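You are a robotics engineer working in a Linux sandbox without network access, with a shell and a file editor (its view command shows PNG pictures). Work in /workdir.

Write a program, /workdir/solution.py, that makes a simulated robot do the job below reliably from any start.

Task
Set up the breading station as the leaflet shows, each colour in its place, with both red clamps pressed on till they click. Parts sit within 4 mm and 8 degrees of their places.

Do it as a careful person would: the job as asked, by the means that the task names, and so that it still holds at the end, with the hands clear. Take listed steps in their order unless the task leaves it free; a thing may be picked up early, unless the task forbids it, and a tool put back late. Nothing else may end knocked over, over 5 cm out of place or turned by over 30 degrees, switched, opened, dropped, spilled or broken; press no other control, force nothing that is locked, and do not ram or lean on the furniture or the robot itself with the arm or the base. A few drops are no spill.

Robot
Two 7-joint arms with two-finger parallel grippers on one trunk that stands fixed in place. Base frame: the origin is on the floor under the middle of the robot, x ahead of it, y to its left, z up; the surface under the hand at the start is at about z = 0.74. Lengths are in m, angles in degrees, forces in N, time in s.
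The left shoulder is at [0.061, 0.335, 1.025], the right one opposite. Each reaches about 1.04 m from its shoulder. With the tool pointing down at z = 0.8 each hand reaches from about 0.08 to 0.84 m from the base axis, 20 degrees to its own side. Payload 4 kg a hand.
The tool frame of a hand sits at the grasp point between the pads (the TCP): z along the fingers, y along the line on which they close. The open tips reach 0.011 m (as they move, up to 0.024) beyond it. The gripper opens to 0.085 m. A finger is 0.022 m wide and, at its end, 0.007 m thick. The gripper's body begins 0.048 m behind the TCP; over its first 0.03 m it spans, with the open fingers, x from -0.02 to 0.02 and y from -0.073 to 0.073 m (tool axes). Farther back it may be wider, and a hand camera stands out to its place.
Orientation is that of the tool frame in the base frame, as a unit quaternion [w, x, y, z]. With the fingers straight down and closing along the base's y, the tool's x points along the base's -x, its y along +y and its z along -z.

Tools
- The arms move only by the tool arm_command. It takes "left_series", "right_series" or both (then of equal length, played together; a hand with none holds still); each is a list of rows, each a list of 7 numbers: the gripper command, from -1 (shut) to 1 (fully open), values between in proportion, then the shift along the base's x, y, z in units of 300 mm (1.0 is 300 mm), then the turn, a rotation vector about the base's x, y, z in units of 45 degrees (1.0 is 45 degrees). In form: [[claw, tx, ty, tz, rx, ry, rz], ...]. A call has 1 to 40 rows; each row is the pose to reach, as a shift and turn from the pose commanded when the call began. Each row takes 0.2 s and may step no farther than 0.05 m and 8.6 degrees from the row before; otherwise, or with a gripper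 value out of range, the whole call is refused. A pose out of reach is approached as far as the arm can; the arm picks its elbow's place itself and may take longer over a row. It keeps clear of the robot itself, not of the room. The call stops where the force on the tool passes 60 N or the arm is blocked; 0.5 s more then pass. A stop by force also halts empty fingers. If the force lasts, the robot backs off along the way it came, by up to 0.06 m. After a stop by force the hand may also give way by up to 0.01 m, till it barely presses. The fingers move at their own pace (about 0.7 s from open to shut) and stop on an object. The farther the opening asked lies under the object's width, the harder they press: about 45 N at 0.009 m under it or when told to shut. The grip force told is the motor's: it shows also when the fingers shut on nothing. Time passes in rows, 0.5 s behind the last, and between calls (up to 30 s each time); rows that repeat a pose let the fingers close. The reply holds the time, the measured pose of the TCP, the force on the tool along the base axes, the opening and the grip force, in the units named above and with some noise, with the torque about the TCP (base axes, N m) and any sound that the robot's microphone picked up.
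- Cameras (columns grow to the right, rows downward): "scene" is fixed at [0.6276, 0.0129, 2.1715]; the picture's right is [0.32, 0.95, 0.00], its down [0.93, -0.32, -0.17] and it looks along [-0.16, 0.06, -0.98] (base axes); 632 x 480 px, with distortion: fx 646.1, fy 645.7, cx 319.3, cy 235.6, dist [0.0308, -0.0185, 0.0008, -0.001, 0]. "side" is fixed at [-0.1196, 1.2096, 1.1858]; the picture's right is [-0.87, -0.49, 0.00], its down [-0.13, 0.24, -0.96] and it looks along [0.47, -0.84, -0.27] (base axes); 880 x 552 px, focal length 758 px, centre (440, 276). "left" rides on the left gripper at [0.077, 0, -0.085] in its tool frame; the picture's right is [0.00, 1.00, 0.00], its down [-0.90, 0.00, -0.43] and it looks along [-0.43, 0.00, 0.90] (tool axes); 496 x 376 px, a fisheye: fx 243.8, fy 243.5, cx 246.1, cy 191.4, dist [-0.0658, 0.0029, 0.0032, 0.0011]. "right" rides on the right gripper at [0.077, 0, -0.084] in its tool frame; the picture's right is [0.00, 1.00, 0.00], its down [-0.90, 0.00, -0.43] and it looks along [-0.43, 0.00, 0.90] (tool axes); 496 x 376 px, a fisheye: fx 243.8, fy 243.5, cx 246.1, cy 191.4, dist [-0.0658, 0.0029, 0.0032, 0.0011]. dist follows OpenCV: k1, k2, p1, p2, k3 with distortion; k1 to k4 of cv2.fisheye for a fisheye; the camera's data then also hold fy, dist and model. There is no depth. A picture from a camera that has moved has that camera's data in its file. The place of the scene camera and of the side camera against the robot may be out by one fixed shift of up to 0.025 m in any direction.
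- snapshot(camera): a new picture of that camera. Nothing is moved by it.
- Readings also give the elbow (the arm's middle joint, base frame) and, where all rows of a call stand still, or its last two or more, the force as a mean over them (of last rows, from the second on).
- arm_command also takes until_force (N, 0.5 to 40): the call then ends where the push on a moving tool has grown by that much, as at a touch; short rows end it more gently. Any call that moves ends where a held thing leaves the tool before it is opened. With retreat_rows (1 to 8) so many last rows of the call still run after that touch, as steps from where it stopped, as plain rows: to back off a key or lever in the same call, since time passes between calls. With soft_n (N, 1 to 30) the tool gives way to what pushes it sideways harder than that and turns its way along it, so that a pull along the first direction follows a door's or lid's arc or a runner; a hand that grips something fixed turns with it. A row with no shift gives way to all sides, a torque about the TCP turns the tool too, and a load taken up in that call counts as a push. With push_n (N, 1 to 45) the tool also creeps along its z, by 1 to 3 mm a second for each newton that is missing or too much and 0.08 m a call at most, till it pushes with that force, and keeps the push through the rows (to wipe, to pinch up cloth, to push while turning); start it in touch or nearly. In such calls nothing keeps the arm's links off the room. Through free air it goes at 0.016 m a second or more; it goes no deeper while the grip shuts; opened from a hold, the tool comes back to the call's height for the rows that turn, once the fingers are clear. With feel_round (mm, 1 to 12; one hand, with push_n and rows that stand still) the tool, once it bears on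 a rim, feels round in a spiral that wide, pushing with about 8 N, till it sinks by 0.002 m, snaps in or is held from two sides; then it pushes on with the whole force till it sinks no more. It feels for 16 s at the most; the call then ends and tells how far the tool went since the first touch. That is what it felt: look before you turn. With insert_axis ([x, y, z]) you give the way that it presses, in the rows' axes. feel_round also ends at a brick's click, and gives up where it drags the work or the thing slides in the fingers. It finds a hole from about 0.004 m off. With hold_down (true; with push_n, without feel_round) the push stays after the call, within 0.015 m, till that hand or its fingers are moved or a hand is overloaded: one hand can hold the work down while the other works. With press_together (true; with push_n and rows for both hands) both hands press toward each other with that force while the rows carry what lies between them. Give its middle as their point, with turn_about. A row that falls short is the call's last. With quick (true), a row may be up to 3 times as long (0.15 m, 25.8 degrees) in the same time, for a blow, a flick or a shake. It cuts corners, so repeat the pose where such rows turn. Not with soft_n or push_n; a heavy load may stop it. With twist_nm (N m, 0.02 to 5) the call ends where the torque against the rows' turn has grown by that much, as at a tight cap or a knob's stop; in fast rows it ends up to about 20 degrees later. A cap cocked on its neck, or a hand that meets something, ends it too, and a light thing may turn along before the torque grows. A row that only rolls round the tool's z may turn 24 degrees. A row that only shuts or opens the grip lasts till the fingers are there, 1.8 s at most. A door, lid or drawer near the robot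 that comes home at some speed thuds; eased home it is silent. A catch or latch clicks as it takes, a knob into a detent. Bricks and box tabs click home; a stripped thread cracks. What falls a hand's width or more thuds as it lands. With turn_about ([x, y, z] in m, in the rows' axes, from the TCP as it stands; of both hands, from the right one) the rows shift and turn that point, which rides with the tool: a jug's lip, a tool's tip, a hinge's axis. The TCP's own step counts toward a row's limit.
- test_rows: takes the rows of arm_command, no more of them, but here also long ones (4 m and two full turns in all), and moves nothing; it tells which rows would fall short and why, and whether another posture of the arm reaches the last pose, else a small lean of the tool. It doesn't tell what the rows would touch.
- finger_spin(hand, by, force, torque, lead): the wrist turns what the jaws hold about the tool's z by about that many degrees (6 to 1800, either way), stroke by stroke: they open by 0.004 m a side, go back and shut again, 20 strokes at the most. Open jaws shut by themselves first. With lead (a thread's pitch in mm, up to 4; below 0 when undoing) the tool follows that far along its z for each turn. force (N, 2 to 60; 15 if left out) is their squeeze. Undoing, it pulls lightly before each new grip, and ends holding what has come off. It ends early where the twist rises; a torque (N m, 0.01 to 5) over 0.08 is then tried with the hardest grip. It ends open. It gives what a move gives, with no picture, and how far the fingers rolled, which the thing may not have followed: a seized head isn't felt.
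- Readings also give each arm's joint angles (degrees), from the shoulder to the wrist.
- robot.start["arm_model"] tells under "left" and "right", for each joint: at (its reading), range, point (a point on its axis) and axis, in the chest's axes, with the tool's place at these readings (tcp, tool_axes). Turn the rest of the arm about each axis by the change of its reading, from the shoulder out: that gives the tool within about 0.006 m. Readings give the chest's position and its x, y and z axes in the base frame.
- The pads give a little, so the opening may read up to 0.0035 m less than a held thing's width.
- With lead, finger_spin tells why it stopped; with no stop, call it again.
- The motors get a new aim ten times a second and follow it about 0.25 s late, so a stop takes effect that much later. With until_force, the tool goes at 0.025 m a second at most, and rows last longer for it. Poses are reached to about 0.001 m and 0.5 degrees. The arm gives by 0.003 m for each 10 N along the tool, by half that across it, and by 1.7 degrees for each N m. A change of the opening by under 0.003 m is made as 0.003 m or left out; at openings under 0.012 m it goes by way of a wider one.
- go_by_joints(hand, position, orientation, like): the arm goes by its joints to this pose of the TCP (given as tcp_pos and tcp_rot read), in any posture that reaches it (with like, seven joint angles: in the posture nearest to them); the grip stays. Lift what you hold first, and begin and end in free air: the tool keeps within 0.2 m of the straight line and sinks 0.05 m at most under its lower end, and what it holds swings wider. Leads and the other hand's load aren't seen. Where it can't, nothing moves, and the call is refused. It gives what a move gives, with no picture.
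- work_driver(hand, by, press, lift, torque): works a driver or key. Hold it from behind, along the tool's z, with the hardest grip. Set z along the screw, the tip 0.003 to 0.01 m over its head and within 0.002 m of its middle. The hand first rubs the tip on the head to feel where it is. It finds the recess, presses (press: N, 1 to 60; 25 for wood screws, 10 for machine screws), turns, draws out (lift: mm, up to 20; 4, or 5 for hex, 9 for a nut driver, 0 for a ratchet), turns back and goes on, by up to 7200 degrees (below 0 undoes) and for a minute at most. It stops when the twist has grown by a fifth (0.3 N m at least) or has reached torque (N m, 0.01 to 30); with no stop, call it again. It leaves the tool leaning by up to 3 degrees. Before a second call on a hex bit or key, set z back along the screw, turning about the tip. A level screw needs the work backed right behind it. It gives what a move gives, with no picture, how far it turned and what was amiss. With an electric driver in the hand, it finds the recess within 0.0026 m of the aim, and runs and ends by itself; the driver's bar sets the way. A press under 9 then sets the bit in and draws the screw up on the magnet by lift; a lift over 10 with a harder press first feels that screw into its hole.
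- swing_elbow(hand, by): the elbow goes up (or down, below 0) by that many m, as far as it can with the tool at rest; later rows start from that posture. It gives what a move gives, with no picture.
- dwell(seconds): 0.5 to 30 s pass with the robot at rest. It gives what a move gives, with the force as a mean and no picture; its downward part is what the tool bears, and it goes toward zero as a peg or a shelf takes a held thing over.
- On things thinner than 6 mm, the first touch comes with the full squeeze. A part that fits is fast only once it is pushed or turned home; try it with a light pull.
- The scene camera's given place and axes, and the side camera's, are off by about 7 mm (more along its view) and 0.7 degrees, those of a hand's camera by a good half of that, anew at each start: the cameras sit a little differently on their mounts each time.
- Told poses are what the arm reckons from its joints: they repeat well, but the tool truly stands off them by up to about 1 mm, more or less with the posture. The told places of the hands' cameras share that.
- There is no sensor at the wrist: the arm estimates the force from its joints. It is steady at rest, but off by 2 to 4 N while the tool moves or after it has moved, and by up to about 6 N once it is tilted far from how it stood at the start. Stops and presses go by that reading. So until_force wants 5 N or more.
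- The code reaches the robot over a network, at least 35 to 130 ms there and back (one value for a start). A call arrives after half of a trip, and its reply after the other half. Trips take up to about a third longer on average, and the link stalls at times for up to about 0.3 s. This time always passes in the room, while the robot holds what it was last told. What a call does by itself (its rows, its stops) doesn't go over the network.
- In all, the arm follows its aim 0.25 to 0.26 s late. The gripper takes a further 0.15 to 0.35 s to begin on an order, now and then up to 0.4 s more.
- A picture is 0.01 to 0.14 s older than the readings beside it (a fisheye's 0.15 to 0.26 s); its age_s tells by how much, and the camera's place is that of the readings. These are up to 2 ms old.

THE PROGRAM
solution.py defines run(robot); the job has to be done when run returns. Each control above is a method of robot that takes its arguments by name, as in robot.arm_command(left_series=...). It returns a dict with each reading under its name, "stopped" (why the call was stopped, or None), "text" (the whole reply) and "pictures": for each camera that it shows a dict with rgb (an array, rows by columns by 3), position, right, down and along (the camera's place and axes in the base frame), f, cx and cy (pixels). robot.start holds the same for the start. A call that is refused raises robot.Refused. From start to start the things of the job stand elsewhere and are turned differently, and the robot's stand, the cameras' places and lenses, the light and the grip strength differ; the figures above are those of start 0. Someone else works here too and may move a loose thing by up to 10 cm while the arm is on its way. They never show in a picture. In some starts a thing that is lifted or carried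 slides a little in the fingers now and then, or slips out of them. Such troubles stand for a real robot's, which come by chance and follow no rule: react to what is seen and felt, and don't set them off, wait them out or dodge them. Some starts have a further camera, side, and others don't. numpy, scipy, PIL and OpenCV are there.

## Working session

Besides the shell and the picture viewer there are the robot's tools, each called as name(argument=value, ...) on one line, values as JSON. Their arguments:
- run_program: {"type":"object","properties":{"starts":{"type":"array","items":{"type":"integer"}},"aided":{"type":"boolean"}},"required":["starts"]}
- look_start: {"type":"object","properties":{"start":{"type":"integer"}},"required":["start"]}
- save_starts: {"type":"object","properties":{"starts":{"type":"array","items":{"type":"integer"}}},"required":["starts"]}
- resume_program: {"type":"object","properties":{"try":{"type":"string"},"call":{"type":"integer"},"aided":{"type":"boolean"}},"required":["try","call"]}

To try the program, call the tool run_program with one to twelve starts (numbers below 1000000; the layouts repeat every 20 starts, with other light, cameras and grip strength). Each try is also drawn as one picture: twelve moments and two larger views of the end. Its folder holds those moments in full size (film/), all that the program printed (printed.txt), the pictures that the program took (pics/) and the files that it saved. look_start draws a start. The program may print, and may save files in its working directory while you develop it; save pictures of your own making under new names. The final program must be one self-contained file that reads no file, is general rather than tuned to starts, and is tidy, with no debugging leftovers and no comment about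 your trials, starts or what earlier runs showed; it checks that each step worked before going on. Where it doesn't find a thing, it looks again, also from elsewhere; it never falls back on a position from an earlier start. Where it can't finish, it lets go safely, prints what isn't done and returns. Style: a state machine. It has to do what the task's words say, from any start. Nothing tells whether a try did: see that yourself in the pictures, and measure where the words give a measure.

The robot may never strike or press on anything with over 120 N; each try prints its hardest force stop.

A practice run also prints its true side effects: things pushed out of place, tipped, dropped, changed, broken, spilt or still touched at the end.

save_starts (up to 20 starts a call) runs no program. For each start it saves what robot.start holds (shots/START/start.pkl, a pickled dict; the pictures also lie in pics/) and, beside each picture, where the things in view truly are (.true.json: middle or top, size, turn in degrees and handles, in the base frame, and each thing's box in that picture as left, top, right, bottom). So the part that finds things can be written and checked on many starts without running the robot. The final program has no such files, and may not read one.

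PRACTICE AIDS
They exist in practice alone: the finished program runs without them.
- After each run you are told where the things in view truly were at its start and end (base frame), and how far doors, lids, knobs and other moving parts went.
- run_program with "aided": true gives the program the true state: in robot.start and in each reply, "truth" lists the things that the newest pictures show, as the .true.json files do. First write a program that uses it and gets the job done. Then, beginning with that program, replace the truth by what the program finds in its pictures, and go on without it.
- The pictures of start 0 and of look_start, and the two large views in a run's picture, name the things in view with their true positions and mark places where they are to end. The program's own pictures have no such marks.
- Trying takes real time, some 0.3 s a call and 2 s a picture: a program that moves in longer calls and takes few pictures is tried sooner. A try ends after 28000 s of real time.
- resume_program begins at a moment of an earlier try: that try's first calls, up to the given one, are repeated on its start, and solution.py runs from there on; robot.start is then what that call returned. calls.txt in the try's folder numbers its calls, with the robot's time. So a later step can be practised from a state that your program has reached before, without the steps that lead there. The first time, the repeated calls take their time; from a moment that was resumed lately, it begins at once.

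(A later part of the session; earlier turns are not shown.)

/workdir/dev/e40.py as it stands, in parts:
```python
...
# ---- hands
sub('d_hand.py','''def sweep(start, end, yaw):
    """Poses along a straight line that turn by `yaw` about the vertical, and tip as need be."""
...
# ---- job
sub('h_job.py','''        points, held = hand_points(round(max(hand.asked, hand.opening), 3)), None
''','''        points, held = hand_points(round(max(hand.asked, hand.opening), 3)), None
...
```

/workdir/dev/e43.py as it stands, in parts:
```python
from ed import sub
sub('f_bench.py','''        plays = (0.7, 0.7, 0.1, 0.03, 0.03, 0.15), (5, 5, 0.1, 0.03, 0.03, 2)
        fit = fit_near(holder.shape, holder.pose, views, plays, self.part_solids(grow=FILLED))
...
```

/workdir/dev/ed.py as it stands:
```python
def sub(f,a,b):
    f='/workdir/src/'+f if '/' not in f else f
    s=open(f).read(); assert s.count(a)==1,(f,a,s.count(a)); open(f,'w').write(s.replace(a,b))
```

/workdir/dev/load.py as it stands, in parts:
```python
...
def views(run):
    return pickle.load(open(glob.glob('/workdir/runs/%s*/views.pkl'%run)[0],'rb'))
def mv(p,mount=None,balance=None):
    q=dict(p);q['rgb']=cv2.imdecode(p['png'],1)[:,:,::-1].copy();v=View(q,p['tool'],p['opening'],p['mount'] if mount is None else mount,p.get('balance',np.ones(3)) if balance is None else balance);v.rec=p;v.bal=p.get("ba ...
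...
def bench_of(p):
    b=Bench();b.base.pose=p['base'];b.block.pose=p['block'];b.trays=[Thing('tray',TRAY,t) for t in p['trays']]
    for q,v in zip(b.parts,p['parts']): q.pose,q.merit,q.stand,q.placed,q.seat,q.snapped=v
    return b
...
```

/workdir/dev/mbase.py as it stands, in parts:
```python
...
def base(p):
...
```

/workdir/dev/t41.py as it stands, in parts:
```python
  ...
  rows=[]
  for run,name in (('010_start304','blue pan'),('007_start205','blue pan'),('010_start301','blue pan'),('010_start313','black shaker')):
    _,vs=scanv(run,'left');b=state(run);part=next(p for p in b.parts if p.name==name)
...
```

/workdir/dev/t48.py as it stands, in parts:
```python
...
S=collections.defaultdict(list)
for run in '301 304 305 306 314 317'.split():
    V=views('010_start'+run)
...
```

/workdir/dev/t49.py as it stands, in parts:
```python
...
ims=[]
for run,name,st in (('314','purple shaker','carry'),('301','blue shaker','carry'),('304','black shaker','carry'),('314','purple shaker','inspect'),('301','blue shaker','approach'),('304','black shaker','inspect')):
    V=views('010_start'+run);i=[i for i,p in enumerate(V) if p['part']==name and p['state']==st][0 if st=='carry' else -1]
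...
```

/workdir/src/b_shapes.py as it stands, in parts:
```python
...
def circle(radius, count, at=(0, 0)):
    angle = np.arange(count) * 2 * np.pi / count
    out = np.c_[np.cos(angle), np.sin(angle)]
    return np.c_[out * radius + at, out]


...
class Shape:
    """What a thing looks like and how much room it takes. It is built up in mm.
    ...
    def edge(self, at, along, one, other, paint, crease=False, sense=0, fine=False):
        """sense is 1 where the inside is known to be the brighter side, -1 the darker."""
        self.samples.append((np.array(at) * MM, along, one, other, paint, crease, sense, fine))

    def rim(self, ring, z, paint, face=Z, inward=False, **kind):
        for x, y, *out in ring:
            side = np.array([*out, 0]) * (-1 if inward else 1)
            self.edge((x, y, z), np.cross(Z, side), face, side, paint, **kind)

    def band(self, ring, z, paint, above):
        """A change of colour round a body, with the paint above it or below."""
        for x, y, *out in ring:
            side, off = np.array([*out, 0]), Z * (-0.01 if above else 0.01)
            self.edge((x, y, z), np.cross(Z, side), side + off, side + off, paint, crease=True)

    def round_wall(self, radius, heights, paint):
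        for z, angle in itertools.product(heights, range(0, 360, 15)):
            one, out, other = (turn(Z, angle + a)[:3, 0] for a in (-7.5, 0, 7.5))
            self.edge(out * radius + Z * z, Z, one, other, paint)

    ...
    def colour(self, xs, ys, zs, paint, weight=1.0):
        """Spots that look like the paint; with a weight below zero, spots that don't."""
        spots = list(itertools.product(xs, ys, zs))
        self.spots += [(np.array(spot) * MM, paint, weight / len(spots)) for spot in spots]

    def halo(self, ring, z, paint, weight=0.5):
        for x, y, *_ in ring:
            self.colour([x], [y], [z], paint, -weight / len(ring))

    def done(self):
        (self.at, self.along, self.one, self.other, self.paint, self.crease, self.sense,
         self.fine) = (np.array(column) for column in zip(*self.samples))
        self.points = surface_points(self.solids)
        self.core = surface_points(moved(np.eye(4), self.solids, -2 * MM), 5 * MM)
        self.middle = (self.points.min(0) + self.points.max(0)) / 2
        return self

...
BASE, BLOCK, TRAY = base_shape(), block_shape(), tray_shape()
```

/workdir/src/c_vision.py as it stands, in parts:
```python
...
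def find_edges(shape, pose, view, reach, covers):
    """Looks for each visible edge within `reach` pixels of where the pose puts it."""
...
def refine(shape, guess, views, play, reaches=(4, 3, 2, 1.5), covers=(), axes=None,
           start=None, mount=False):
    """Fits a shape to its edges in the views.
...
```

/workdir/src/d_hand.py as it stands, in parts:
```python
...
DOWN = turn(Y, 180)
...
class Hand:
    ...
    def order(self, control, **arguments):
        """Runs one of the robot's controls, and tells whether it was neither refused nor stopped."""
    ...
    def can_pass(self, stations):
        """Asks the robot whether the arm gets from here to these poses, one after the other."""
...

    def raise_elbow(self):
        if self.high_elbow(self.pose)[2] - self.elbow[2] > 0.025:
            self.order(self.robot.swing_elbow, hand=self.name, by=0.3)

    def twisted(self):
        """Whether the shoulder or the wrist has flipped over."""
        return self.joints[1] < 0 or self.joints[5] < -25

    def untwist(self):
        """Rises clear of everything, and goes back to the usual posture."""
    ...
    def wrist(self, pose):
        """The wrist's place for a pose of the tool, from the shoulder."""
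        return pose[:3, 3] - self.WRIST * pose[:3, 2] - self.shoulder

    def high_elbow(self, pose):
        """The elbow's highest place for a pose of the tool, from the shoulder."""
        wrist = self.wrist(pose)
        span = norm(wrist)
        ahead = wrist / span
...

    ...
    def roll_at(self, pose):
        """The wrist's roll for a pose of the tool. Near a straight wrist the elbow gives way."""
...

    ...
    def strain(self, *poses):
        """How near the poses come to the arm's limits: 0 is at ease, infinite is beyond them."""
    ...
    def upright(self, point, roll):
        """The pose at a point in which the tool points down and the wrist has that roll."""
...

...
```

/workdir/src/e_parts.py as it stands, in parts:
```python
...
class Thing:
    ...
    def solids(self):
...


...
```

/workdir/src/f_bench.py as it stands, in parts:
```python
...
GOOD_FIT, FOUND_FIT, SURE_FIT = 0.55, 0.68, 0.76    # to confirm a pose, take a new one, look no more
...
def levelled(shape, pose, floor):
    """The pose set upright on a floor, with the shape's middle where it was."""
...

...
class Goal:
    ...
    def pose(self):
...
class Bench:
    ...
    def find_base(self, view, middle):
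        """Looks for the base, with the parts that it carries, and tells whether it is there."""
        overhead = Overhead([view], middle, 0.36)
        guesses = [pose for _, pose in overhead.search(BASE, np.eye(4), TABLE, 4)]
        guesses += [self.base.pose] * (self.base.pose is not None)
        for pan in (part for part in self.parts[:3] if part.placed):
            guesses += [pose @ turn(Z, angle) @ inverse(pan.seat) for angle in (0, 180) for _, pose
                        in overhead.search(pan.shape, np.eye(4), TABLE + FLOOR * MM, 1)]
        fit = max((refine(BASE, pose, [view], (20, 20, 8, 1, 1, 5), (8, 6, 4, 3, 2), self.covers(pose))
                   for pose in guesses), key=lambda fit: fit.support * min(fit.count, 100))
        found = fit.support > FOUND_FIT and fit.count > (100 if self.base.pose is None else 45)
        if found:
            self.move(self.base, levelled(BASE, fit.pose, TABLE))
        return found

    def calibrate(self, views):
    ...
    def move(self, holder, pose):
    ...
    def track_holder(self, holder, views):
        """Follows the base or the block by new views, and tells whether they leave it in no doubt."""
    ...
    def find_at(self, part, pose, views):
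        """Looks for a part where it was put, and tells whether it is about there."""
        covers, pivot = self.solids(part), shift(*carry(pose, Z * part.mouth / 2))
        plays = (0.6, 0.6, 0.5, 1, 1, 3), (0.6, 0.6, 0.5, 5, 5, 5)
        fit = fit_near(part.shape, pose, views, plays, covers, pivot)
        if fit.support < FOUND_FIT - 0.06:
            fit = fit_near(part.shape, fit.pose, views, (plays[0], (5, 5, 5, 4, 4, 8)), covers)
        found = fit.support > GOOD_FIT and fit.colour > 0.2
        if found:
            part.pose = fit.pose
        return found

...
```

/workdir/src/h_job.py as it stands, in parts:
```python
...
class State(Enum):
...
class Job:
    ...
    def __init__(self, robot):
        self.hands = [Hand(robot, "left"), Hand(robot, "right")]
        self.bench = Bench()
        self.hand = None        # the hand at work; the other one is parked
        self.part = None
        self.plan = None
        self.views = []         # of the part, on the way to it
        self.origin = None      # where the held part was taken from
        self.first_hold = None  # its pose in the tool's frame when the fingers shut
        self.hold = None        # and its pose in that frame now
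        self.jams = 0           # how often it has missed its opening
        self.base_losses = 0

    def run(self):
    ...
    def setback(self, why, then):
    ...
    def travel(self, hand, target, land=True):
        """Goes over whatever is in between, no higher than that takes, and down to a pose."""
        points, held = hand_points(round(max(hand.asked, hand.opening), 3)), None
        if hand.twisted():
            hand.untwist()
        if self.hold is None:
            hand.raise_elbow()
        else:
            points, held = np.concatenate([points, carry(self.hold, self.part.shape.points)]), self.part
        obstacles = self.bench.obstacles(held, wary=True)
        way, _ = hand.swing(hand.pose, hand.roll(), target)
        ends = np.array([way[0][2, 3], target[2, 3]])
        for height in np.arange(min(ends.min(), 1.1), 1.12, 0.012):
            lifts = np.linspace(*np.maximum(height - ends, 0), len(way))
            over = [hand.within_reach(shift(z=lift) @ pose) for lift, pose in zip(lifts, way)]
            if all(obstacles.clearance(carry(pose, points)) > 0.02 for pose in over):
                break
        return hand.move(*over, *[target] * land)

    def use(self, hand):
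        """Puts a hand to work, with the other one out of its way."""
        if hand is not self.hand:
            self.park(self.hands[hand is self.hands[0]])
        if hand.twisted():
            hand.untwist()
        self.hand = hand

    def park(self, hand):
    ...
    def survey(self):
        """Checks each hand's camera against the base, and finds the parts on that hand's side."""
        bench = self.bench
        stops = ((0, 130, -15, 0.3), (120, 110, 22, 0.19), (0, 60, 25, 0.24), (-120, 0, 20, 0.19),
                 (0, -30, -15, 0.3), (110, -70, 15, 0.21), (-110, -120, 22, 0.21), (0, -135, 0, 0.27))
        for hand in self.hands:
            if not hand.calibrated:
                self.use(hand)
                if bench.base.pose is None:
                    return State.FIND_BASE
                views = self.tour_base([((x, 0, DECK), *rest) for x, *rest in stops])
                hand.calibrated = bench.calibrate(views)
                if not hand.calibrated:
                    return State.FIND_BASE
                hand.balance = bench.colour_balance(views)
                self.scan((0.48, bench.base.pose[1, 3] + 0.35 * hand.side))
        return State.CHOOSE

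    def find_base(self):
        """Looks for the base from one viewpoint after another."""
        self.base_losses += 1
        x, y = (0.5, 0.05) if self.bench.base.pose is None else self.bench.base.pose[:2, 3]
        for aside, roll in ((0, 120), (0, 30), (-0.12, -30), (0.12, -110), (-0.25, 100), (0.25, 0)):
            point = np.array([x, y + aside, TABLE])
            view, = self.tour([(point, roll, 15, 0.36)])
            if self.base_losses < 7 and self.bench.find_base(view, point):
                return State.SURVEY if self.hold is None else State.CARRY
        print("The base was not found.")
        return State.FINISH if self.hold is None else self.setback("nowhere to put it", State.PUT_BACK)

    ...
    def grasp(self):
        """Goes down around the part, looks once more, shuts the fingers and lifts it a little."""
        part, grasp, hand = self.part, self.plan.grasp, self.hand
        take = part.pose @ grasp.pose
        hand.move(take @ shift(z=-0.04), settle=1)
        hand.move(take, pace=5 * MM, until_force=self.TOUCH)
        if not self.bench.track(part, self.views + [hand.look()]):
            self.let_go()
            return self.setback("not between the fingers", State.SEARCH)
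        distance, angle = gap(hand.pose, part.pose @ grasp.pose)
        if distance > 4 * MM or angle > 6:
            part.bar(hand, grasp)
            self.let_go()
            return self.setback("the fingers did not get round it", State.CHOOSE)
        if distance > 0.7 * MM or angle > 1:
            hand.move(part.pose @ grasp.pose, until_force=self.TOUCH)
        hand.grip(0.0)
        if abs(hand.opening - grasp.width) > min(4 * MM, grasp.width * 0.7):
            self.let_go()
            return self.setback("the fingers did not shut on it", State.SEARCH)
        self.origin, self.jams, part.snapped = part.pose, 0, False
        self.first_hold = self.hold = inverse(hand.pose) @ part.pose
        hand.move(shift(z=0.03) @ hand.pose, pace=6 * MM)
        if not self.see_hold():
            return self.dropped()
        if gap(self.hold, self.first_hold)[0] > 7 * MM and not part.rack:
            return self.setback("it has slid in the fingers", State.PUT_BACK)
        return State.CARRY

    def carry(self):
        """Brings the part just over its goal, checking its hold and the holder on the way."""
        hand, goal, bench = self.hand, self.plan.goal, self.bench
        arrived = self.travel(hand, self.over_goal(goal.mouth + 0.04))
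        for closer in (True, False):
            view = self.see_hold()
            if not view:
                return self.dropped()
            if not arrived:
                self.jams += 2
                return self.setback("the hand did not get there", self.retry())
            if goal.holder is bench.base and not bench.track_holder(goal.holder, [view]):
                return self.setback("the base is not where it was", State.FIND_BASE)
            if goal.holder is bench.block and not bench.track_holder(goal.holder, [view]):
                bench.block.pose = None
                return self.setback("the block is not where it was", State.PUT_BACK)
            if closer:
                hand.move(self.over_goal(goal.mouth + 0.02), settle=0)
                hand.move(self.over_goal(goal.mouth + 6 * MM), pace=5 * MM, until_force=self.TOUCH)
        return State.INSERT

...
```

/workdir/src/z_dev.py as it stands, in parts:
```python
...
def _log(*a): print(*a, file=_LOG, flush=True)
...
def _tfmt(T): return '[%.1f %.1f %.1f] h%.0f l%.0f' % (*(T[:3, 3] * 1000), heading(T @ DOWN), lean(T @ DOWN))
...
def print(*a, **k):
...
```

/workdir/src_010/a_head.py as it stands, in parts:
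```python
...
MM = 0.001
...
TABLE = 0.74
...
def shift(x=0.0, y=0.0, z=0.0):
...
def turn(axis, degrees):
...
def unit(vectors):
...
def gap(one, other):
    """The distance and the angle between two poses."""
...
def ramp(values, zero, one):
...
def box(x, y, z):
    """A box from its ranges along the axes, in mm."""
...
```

View /workdir/view/a.png

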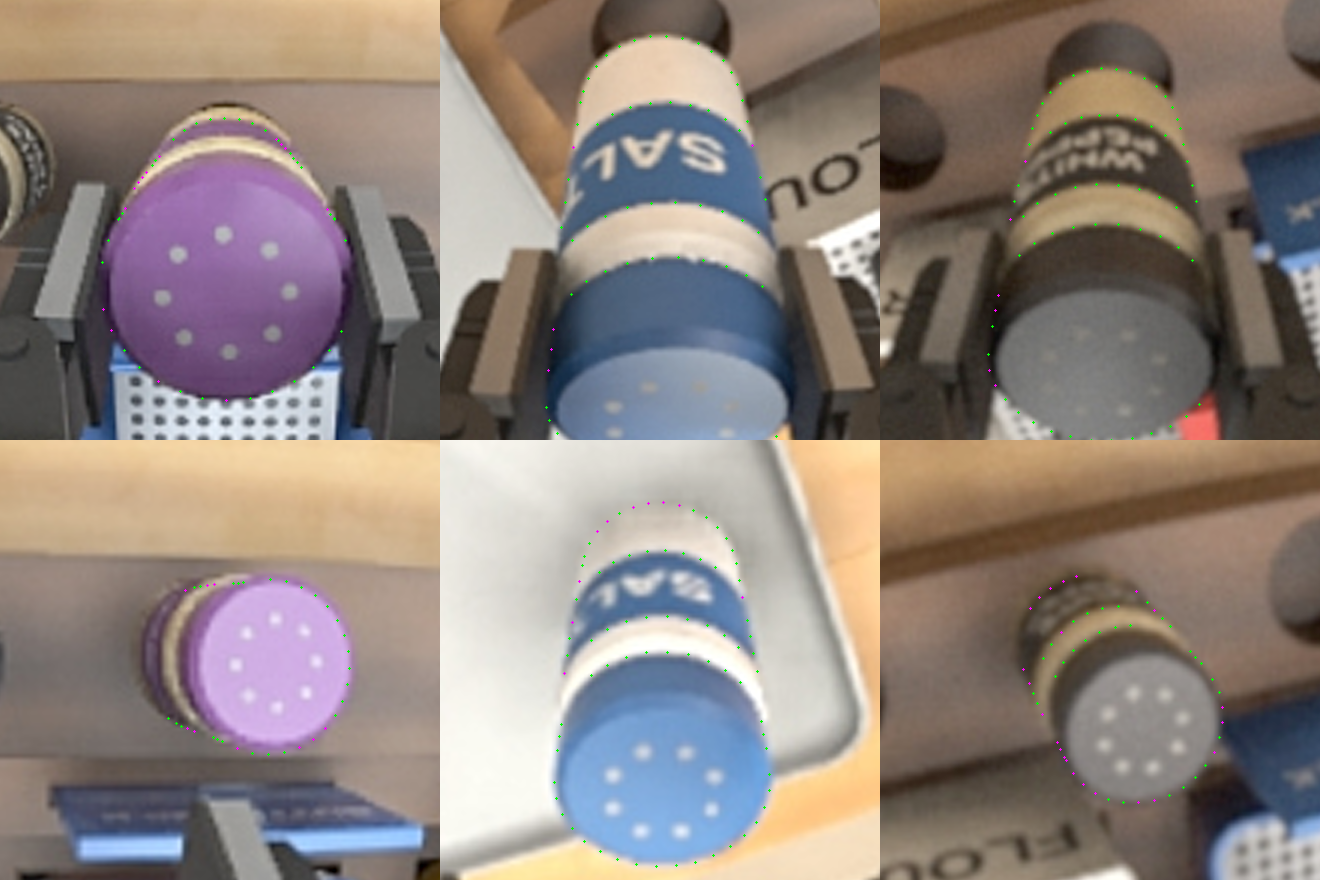

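```bash
cd /workdir/dev; cat > t50.py <<'E'
from t41 import *
def shk(paint,r1,z1,r2,z2,rw=19,old=False):
    shape = Shape([box((-18.5, 18.5), (-12, 12), (0, 86)), box((-12, 12), (-18.5, 18.5), (0, 86))],spin=0, faces=(Y,))
    if old: shape.rim(circle(18.2, 32), 85.2, paint)
    else:
      for *_,x,y in circle(1,32):
        side=np.array([x,y,0]);bevel=unit(side+Z)
        shape.edge(side*r1+Z*z1,np.cross(Z,side),Z,bevel,paint,crease=True);shape.edge(side*r2+Z*z2,np.cross(Z,side),bevel,side,paint)
    shape.rim(circle(18.5, 32), 0.8, "any", face=-Z, fine=True)
    shape.round_wall(18.3, (73, 77, 81), paint);shape.round_wall(rw, (35, 42, 49, 56), paint);shape.round_wall(18.8, (6, 15, 24), "any")
    for z, radius, above in ((71.5, 18.2, True), (60, 19, False), (30.4, 19, True)): shape.band(circle(radius, 32), z, paint, above)
    shape.colour((-10, 10), (-10, 10), (74, 84), paint);shape.halo(circle(25, 10), 85, paint)
    return shape.done()
D=[]
for run in '301 304 305 306 314 317'.split():
    V=views('010_start'+run)
    for i,p in enumerate(V[:-2]):
        if p['part'] and 'shaker' in p['part'] and p['state'] in('inspect','approach','carry') and i%2:
            b=bench_of(V[i+(p['state']=='approach')]);part=b.parts[p['index']]
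            if part.pose is not None: D.append((mv(p),part.name.split()[0],part.pose,b.solids(part),p['state']))
def ev(*a,**k):
    S={c:shk(c,*a,**k) for c in('blue','black','purple')};R=[];O={86:[],84:[]}
    for v,c,T,cov,st in D:
        f=refine(S[c],T,[v],(1,1,.5,1,1,1),(3,2,1.5),covers=cov);R.append((f.support,f.count))
        e=find_edges(S[c],f.pose,v,2.5,cov)
        if e and not k.get('old'):
            for key,z in((86,a[1]),(84,a[3])):
                m=e.hit&(abs(e.at[:,2]-z*MM)<1e-6);O[key]+=list(e.offset[m])
    R=np.array(R);print(a,k,'sup',np.percentile(R[:,0],[5,25,50]).round(2),'n',R[:,1].mean().round(),[(np.median(o).round(2),ramp(abs(np.array(o)),1.5,.5).mean().round(2)) for o in O.values() if o],flush=True)
print(len(D))
ev(0,0,0,0,old=True)
for a in ((16.8,86,18.4,84),(16.4,86,18.4,84),(17.2,86,18.4,84),(16.8,86,18.1,84),(16.8,86,18.4,84.6),(16.8,86,18.4,83.4),(16.8,85.5,18.4,84),(16.8,86,18.4,84,18.7)): ev(*a)
E
OMP_NUM_THREADS=1 python t50.py | sed 's/np.float64//g'
```

```text
59
(0, 0, 0, 0) {'old': True} sup [0.72 0.8  0.87] n 61.0 []
(16.8, 86, 18.4, 84) {} sup [0.65 0.75 0.78] n 90.0 [((-0.3), (0.75)), ((0.05), (0.86))]
(16.4, 86, 18.4, 84) {} sup [0.64 0.75 0.81] n 90.0 [((0.07), (0.83)), ((0.13), (0.86))]
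(17.2, 86, 18.4, 84) {} sup [0.57 0.67 0.7 ] n 90.0 [((-0.69), (0.52)), ((0.0), (0.85))]
(16.8, 86, 18.1, 84) {} sup [0.55 0.71 0.75] n 91.0 [((-0.24), (0.75)), ((0.29), (0.79))]
(16.8, 86, 18.4, 84.6) {} sup [0.67 0.74 0.79] n 90.0 [((-0.36), (0.75)), ((-0.12), (0.87))]
(16.8, 86, 18.4, 83.4) {} sup [0.6  0.71 0.76] n 91.0 [((-0.25), (0.75)), ((0.23), (0.79))]
(16.8, 85.5, 18.4, 84) {} sup [0.65 0.69 0.76] n 91.0 [((-0.31), (0.67)), ((0.02), (0.85))]
(16.8, 86, 18.4, 84, 18.7) {} sup [0.63 0.73 0.78] n 91.0 [((-0.29), (0.75)), ((0.04), (0.86))]
```

```bash
cd /workdir/dev; sed -i '$d' t50.py; cat >> t50.py <<'E'
for a in ((16.5,86,18.5,84.5),(16.5,86.3,18.5,84.5),(16.2,86.3,18.5,84.5),(16.2,86,18.5,84.2),(16.5,86.6,18.5,84.5),(16.5,86.3,18.6,84.2),(16.5,86.3,18.4,84.8)): ev(*a)
E
OMP_NUM_THREADS=1 python t50.py | sed 's/np.float64//g'
```

```text
59
(0, 0, 0, 0) {'old': True} sup [0.72 0.8  0.87] n 61.0 []
(16.5, 86, 18.5, 84.5) {} sup [0.65 0.75 0.81] n 90.0 [((-0.06), (0.81)), ((-0.14), (0.87))]
(16.5, 86.3, 18.5, 84.5) {} sup [0.65 0.77 0.82] n 90.0 [((-0.05), (0.84)), ((-0.13), (0.86))]
(16.2, 86.3, 18.5, 84.5) {} sup [0.63 0.74 0.81] n 90.0 [((0.25), (0.8)), ((-0.07), (0.87))]
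(16.2, 86, 18.5, 84.2) {} sup [0.64 0.72 0.79] n 90.0 [((0.26), (0.77)), ((0.01), (0.86))]
(16.5, 86.6, 18.5, 84.5) {} sup [0.65 0.77 0.82] n 90.0 [((-0.03), (0.84)), ((-0.1), (0.87))]
(16.5, 86.3, 18.6, 84.2) {} sup [0.65 0.77 0.82] n 90.0 [((-0.05), (0.84)), ((-0.11), (0.86))]
(16.5, 86.3, 18.4, 84.8) {} sup [0.64 0.76 0.82] n 90.0 [((-0.06), (0.84)), ((-0.14), (0.86))]
```

```bash
cd /workdir/dev; cat > e44.py <<'E'
from ed import sub
sub('f_bench.py','''        found = fit.support > GOOD_FIT and fit.colour > 0.2
''','''        found = fit.support > 0.45 and fit.colour > 0.2
''')
sub('f_bench.py','''        found = fit.support > FOUND_FIT and fit.count > (100 if self.base.pose is None else 45)
        if found:
            self.move(self.base, levelled(BASE, fit.pose, TABLE))
        return found
''','''        if self.base.pose is None:
            found, (distance, angle) = fit.support > FOUND_FIT and fit.count > 100, (np.inf, 0)
        else:
            found, (distance, angle) = fit.support > FOUND_FIT and fit.count > 45, gap(fit.pose, self.base.pose)
        if found and (distance > 4 * MM or angle > 2):
            self.move(self.base, levelled(BASE, fit.pose, TABLE))
        return found
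''')
sub('h_job.py','''        self.base_losses = 0
''','''        self.base_seen = False  # the base has been looked for since the part was taken
        self.surveys = 0
''')
sub('h_job.py','''        self.base_losses += 1
''','''        self.base_seen = True
''')
sub('h_job.py','if self.base_losses < 7 and self.bench.find_base(view, point):','if self.bench.find_base(view, point):')
sub('h_job.py','''        for hand in self.hands:
            if not hand.calibrated:
''','''        self.surveys += 1
        if self.surveys > 6:
            print("The cameras could not be checked against the base.")
            return State.FINISH
        for hand in self.hands:
            if not hand.calibrated:
''')
sub('h_job.py','''        self.origin, self.jams, part.snapped = part.pose, 0, False
''','''        self.origin, self.jams, self.base_seen, part.snapped = part.pose, 0, False, False
''')
sub('h_job.py','''            if goal.holder is bench.base and not bench.track_holder(goal.holder, [view]):
                return self.setback("the base is not where it was", State.FIND_BASE)
''','''            if goal.holder is bench.base:
                in_doubt = not bench.track_holder(goal.holder, [view]) or self.jams > 1
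                if in_doubt and not self.base_seen:
                    return State.FIND_BASE
''')
E
python e44.py; cat > x_twist.py <<'E'
def _dev_setup(j):
    def joints(h, pose, like):
        *xyz, w = Rotation.from_matrix(pose[:3, :3]).as_quat().tolist()
        h.order(h.robot.go_by_joints, hand=h.name, position=pose[:3, 3].tolist(), orientation=[w, *xyz], like=like)
    for h in j.hands:
        s = h.side
        j.use(h)
        p = h.upright((0.45, 0.3 * s, 1.02), 0); j.travel(h, p)
        joints(h, p, [0, 10, 0, 85, -170, -85, 170]); _log('twisted?', h.twisted())
        ok = j.travel(h, h.upright((0.5, 0.2 * s, 1.0), 120)); _log('travel', ok, h.twisted())
        joints(h, h.upright((0.45, 0.3 * s, 1.02), 0), [170, -10, 170, 85, 0, 85, 0]); _log('twisted?', h.twisted())
        ok = j.travel(h, h.upright((0.5, 0.2 * s, 1.0), -120)); _log('travel', ok, h.twisted())
        rng = np.random.default_rng(3 + s); n = 0
        while n < 14:
            a = rng.uniform(0, 360); p = shift(rng.uniform(.35, .7), s * rng.uniform(-.15, .5), rng.uniform(1.0, 1.04)) @ turn(turn(Z, a)[:3, 0], rng.uniform(20, 85)) @ turn(Z, rng.uniform(0, 360)) @ DOWN
            if h.strain(p) < 3:
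                n += 1; c = h.can_pass([p]); ok = j.travel(h, p); _log('random', 'strain %.1f' % h.strain(p), 'can', c, 'ok', ok, 'tw', h.twisted(), _tfmt(p), 'roll %.0f' % h.roll_at(p))
    j.run = lambda: None
E
cd ..; ./build.sh dev dev/x_twist.py
```

```text
2014 solution.py
```

run_program(starts=[2], aided=true)

```text
start 2: the program ran to its end; ended at 358 s after 101 calls; force stops 0; side effects: none; picture: runs/011_start2/film.png
truly, at the start (base frame, m): breading station base middle [0.489, 0.001, 0.776], turned -92.0 degrees; white breading pan middle [0.529, 0.409, 0.764], turned -9.0 degrees; sifting grid middle [0.634, -0.279, 0.767], turned 0.0 degrees; white flour sign middle [0.605, -0.393, 0.785], turned -90.0 degrees; blue breading pan middle [0.417, 0.428, 0.764], turned -9.0 degrees; sifting grid middle [0.52, -0.279, 0.767], turned 0.0 degrees; blue buttermilk sign middle [0.66, -0.393, 0.785], turned -90.0 degrees; yellow breading pan middle [0.642, 0.391, 0.764], turned -9.0 degrees; sifting grid middle [0.4, -0.291, 0.768], turned 117.0 degrees; yellow crumbs sign middle [0.55, -0.393, 0.785], turned -90.0 degrees; blue-topped salt shaker middle [0.398, 0.313, 0.787], turned -99.0 degrees; black-topped pepper shaker middle [0.623, 0.276, 0.787], turned -99.0 degrees; purple-topped garlic shaker middle [0.553, 0.284, 0.787], turned -7.0 degrees; green measuring teaspoon middle [0.489, -0.42, 0.801], turned -90.0 degrees; orange measuring tablespoon middle [0.495, -0.367, 0.807], turned -90.0 degrees; red rim clamp middle [0.435, -0.393, 0.753], turned -90.0 degrees
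truly, at the end (base frame, m): breading station base middle [0.489, 0.001, 0.776], turned -92.0 degrees; white breading pan middle [0.529, 0.409, 0.764], turned -9.0 degrees; sifting grid middle [0.634, -0.279, 0.767], turned 0.0 degrees; white flour sign middle [0.605, -0.393, 0.785], turned -90.0 degrees; blue breading pan middle [0.417, 0.428, 0.764], turned -9.0 degrees; sifting grid middle [0.52, -0.279, 0.767], turned 0.0 degrees; blue buttermilk sign middle [0.66, -0.393, 0.785], turned -90.0 degrees; yellow breading pan middle [0.642, 0.391, 0.764], turned -9.0 degrees; sifting grid middle [0.4, -0.291, 0.768], turned 117.0 degrees; yellow crumbs sign middle [0.55, -0.393, 0.785], turned -90.0 degrees; blue-topped salt shaker middle [0.398, 0.313, 0.787], turned -99.0 degrees; black-topped pepper shaker middle [0.623, 0.276, 0.787], turned -99.0 degrees; purple-topped garlic shaker middle [0.553, 0.284, 0.787], turned -7.0 degrees; green measuring teaspoon middle [0.489, -0.42, 0.801], turned -90.0 degrees; orange measuring tablespoon middle [0.495, -0.367, 0.807], turned -90.0 degrees; red rim clamp middle [0.435, -0.393, 0.753], turned -90.0 degrees
```

```bash
cd /workdir; grep -v "test_rows every\|^==" runs/011_start2/log.txt | sed 's/F\[[^]]*\] w[0-9.]* //' | head -32 | cut -c1-220; grep -B2 "random.*\(False ok\|ok False\|tw True\)" runs/011_start2/log.txt | cut -c1-260; grep -c random runs/011_start2/log.txt
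```

```text
   1 t5 r 16 rows  -> [0.2496, -0.7203, 1.04] j[-32, 21, 46, 88, -15, 78, -74]  
   2 t11 l 24 rows  -> [0.4502, 0.2805, 1.0189] j[15, 13, 11, 97, -3, 70, 15]  
   3 t12 l 5 rows  -> [0.4499, 0.3003, 1.0204] j[15, 13, 13, 97, -3, 71, 4]  
   4 go_by_joints left j[-14, 15, -23, 96, -174, -71, 174] 
twisted? True
   5 t24 l 4 rows  -> [0.4499, 0.2999, 1.0803] j[-24, 14, -36, 87, -172, -82, 172]  
   6 go_by_joints left j[-20, 7, 0, 93, 0, 80, 1] 
   7 t40 l 27 rows  -> [0.4999, 0.2004, 1.0001] j[-5, 26, -32, 86, 15, 72, 107]  
travel True False
   8 go_by_joints left j[164, -13, 159, 97, 5, 70, -1] 
twisted? True
   9 t51 l 4 rows  -> [0.4497, 0.2997, 1.0796] j[153, -12, 145, 89, 7, 81, -3]  
   10 go_by_joints left j[-15, 6, 5, 93, 0, 80, 2] 
   11 t63 l 17 rows  -> [0.5008, 0.1998, 0.9998] j[17, 22, 2, 87, -1, 70, -118]  
travel True False
   13 t69 l 27 rows  -> [0.5287, 0.4847, 1.0035] j[13, 26, -2, 114, 74, 64, -21]  
random strain 0.0 can True ok True tw False [529.0 484.6 1003.2] h136 l59 roll -1
   15 t74 l 20 rows  -> [0.5228, 0.1751, 1.0377] j[-33, 32, -41, 89, -24, 66, 106]  
random strain 0.0 can True ok True tw False [522.8 175.1 1038.3] h81 l43 roll 108
   17 t80 l 25 rows  -> [0.5562, 0.3603, 1.0291] j[-26, 34, 0, 76, -36, 87, -33]  
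   18 t84 l 16 rows  -> [0.5742, 0.46, 1.0231] j[-24, 42, 19, 63, -44, 99, -112]  
random strain 0.0 can True ok True tw False [574.4 460.4 1023.3] h-25 l37 roll -130
   20 t87 l 15 rows  -> [0.5868, 0.16, 1.0089] j[-14, 45, -5, 80, -59, 84, -64]  
random strain 0.0 can True ok True tw False [586.5 159.4 1008.7] h-83 l65 roll -79
   22 t96 l 32 rows  -> [0.4834, 0.33, 1.0017] j[95, 72, 85, 133, -146, -13, 99]  
random strain 0.4 can True ok True tw False [483.8 330.7 1001.7] h-167 l79 roll -113
   24 swing_elbow left j[62, 37, 22, 132, -98, -68, 49] 
   25 t105 l 26 rows  -> [0.4852, 0.3764, 1.019] j[-18, 49, -79, 104, -105, -117, 175]  left hand out of reach, approached as far as the arm can: row 17 (row 17: joint 6, 7 at its end (1 is at the shoulder); short by 0.0
random strain 0.6 can True ok False tw True [487.3 419.7 1036.7] h28 l35 roll 154
   27 t106 l 5 rows  -> [0.4842, 0.3751, 1.0218] j[-18, 49, -79, 103, -105, -118, 175]  left hand out of reach, approached as far as the arm can: row 1 (row 1: joint 6, 7 at its end (1 is at the shoulder); short by 0.017
   28 go_by_joints left j[-18, 7, 2, 93, 0, 80, 1] 
   29 t122 l 22 rows  -> [0.5683, 0.0041, 1.0204] j[41, 31, -4, 74, 26, 63, -125]  
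   24 swing_elbow left j[62, 37, 22, 132, -98, -68, 49] 
   25 t105 l 26 rows  -> [0.4852, 0.3764, 1.019] F[1.2, -2.8, -2.6] w85.1 j[-18, 49, -79, 104, -105, -117, 175]  left hand out of reach, approached as far as the arm can: row 17 (row 17: joint 6, 7 at its end (1 is at the shoulder); short by 0.003 m and 6.0 de
random strain 0.6 can True ok False tw True [487.3 419.7 1036.7] h28 l35 roll 154
--
   36 t140 l 25 rows  -> [0.5163, 0.3804, 1.0213] F[-3.6, -1.4, -0.2] w85.1 j[-24, 8, 3, 116, -50, 44, 17]  
   37 t142 l 11 rows  -> [0.4629, 0.3411, 1.0205] F[-1.9, -2.9, 1.0] w85.1 j[-20, -3, 3, 134, -66, 32, -10]  
random strain 0.9 can True ok True tw True [462.9 340.9 1020.4] h-94 l45 roll -37
28
```

```bash
cd /workdir/dev; cat > e45.py <<'E'
from ed import sub
sub('d_hand.py','''    def raise_elbow(self):
        if self.high_elbow(self.pose)[2] - self.elbow[2] > 0.025:
            self.order(self.robot.swing_elbow, hand=self.name, by=0.3)

    def twisted(self):
        """Whether the shoulder or the wrist has flipped over."""
        return self.joints[1] < 0 or self.joints[5] < -25

''','''    def mend_posture(self, empty=True):
        """Raises the elbow if the hand is empty, and undoes a flip of the shoulder or the wrist."""
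        if empty and self.high_elbow(self.pose)[2] - self.elbow[2] > 0.025:
            self.order(self.robot.swing_elbow, hand=self.name, by=0.3)
        if self.joints[1] < 0 or self.joints[5] < -25:
            self.untwist()

''')
sub('h_job.py','''        if hand.twisted():
            hand.untwist()
        if self.hold is None:
            hand.raise_elbow()
        else:
''','''        hand.mend_posture(empty=self.hold is None)
        if self.hold is not None:
''')
sub('h_job.py','''        if hand.twisted():
            hand.untwist()
        self.hand = hand
''','''        self.hand = hand
''')
sub('h_job.py','''        hand.raise_elbow()
''','''        hand.mend_posture()
''')
E
python e45.py; cd ..; ./build.sh dev; cd dev; OMP_NUM_THREADS=1 python t27.py 302 305 314 2>&1 | cut -c1-150 | awk '/NO PLAN|Trace|Error|detour [1-9]|^[0-9]/ {print} {n++; t+=$NF} END {print n, t}'
```

```text
1988 solution.py
302
305
314
51 988.2
```

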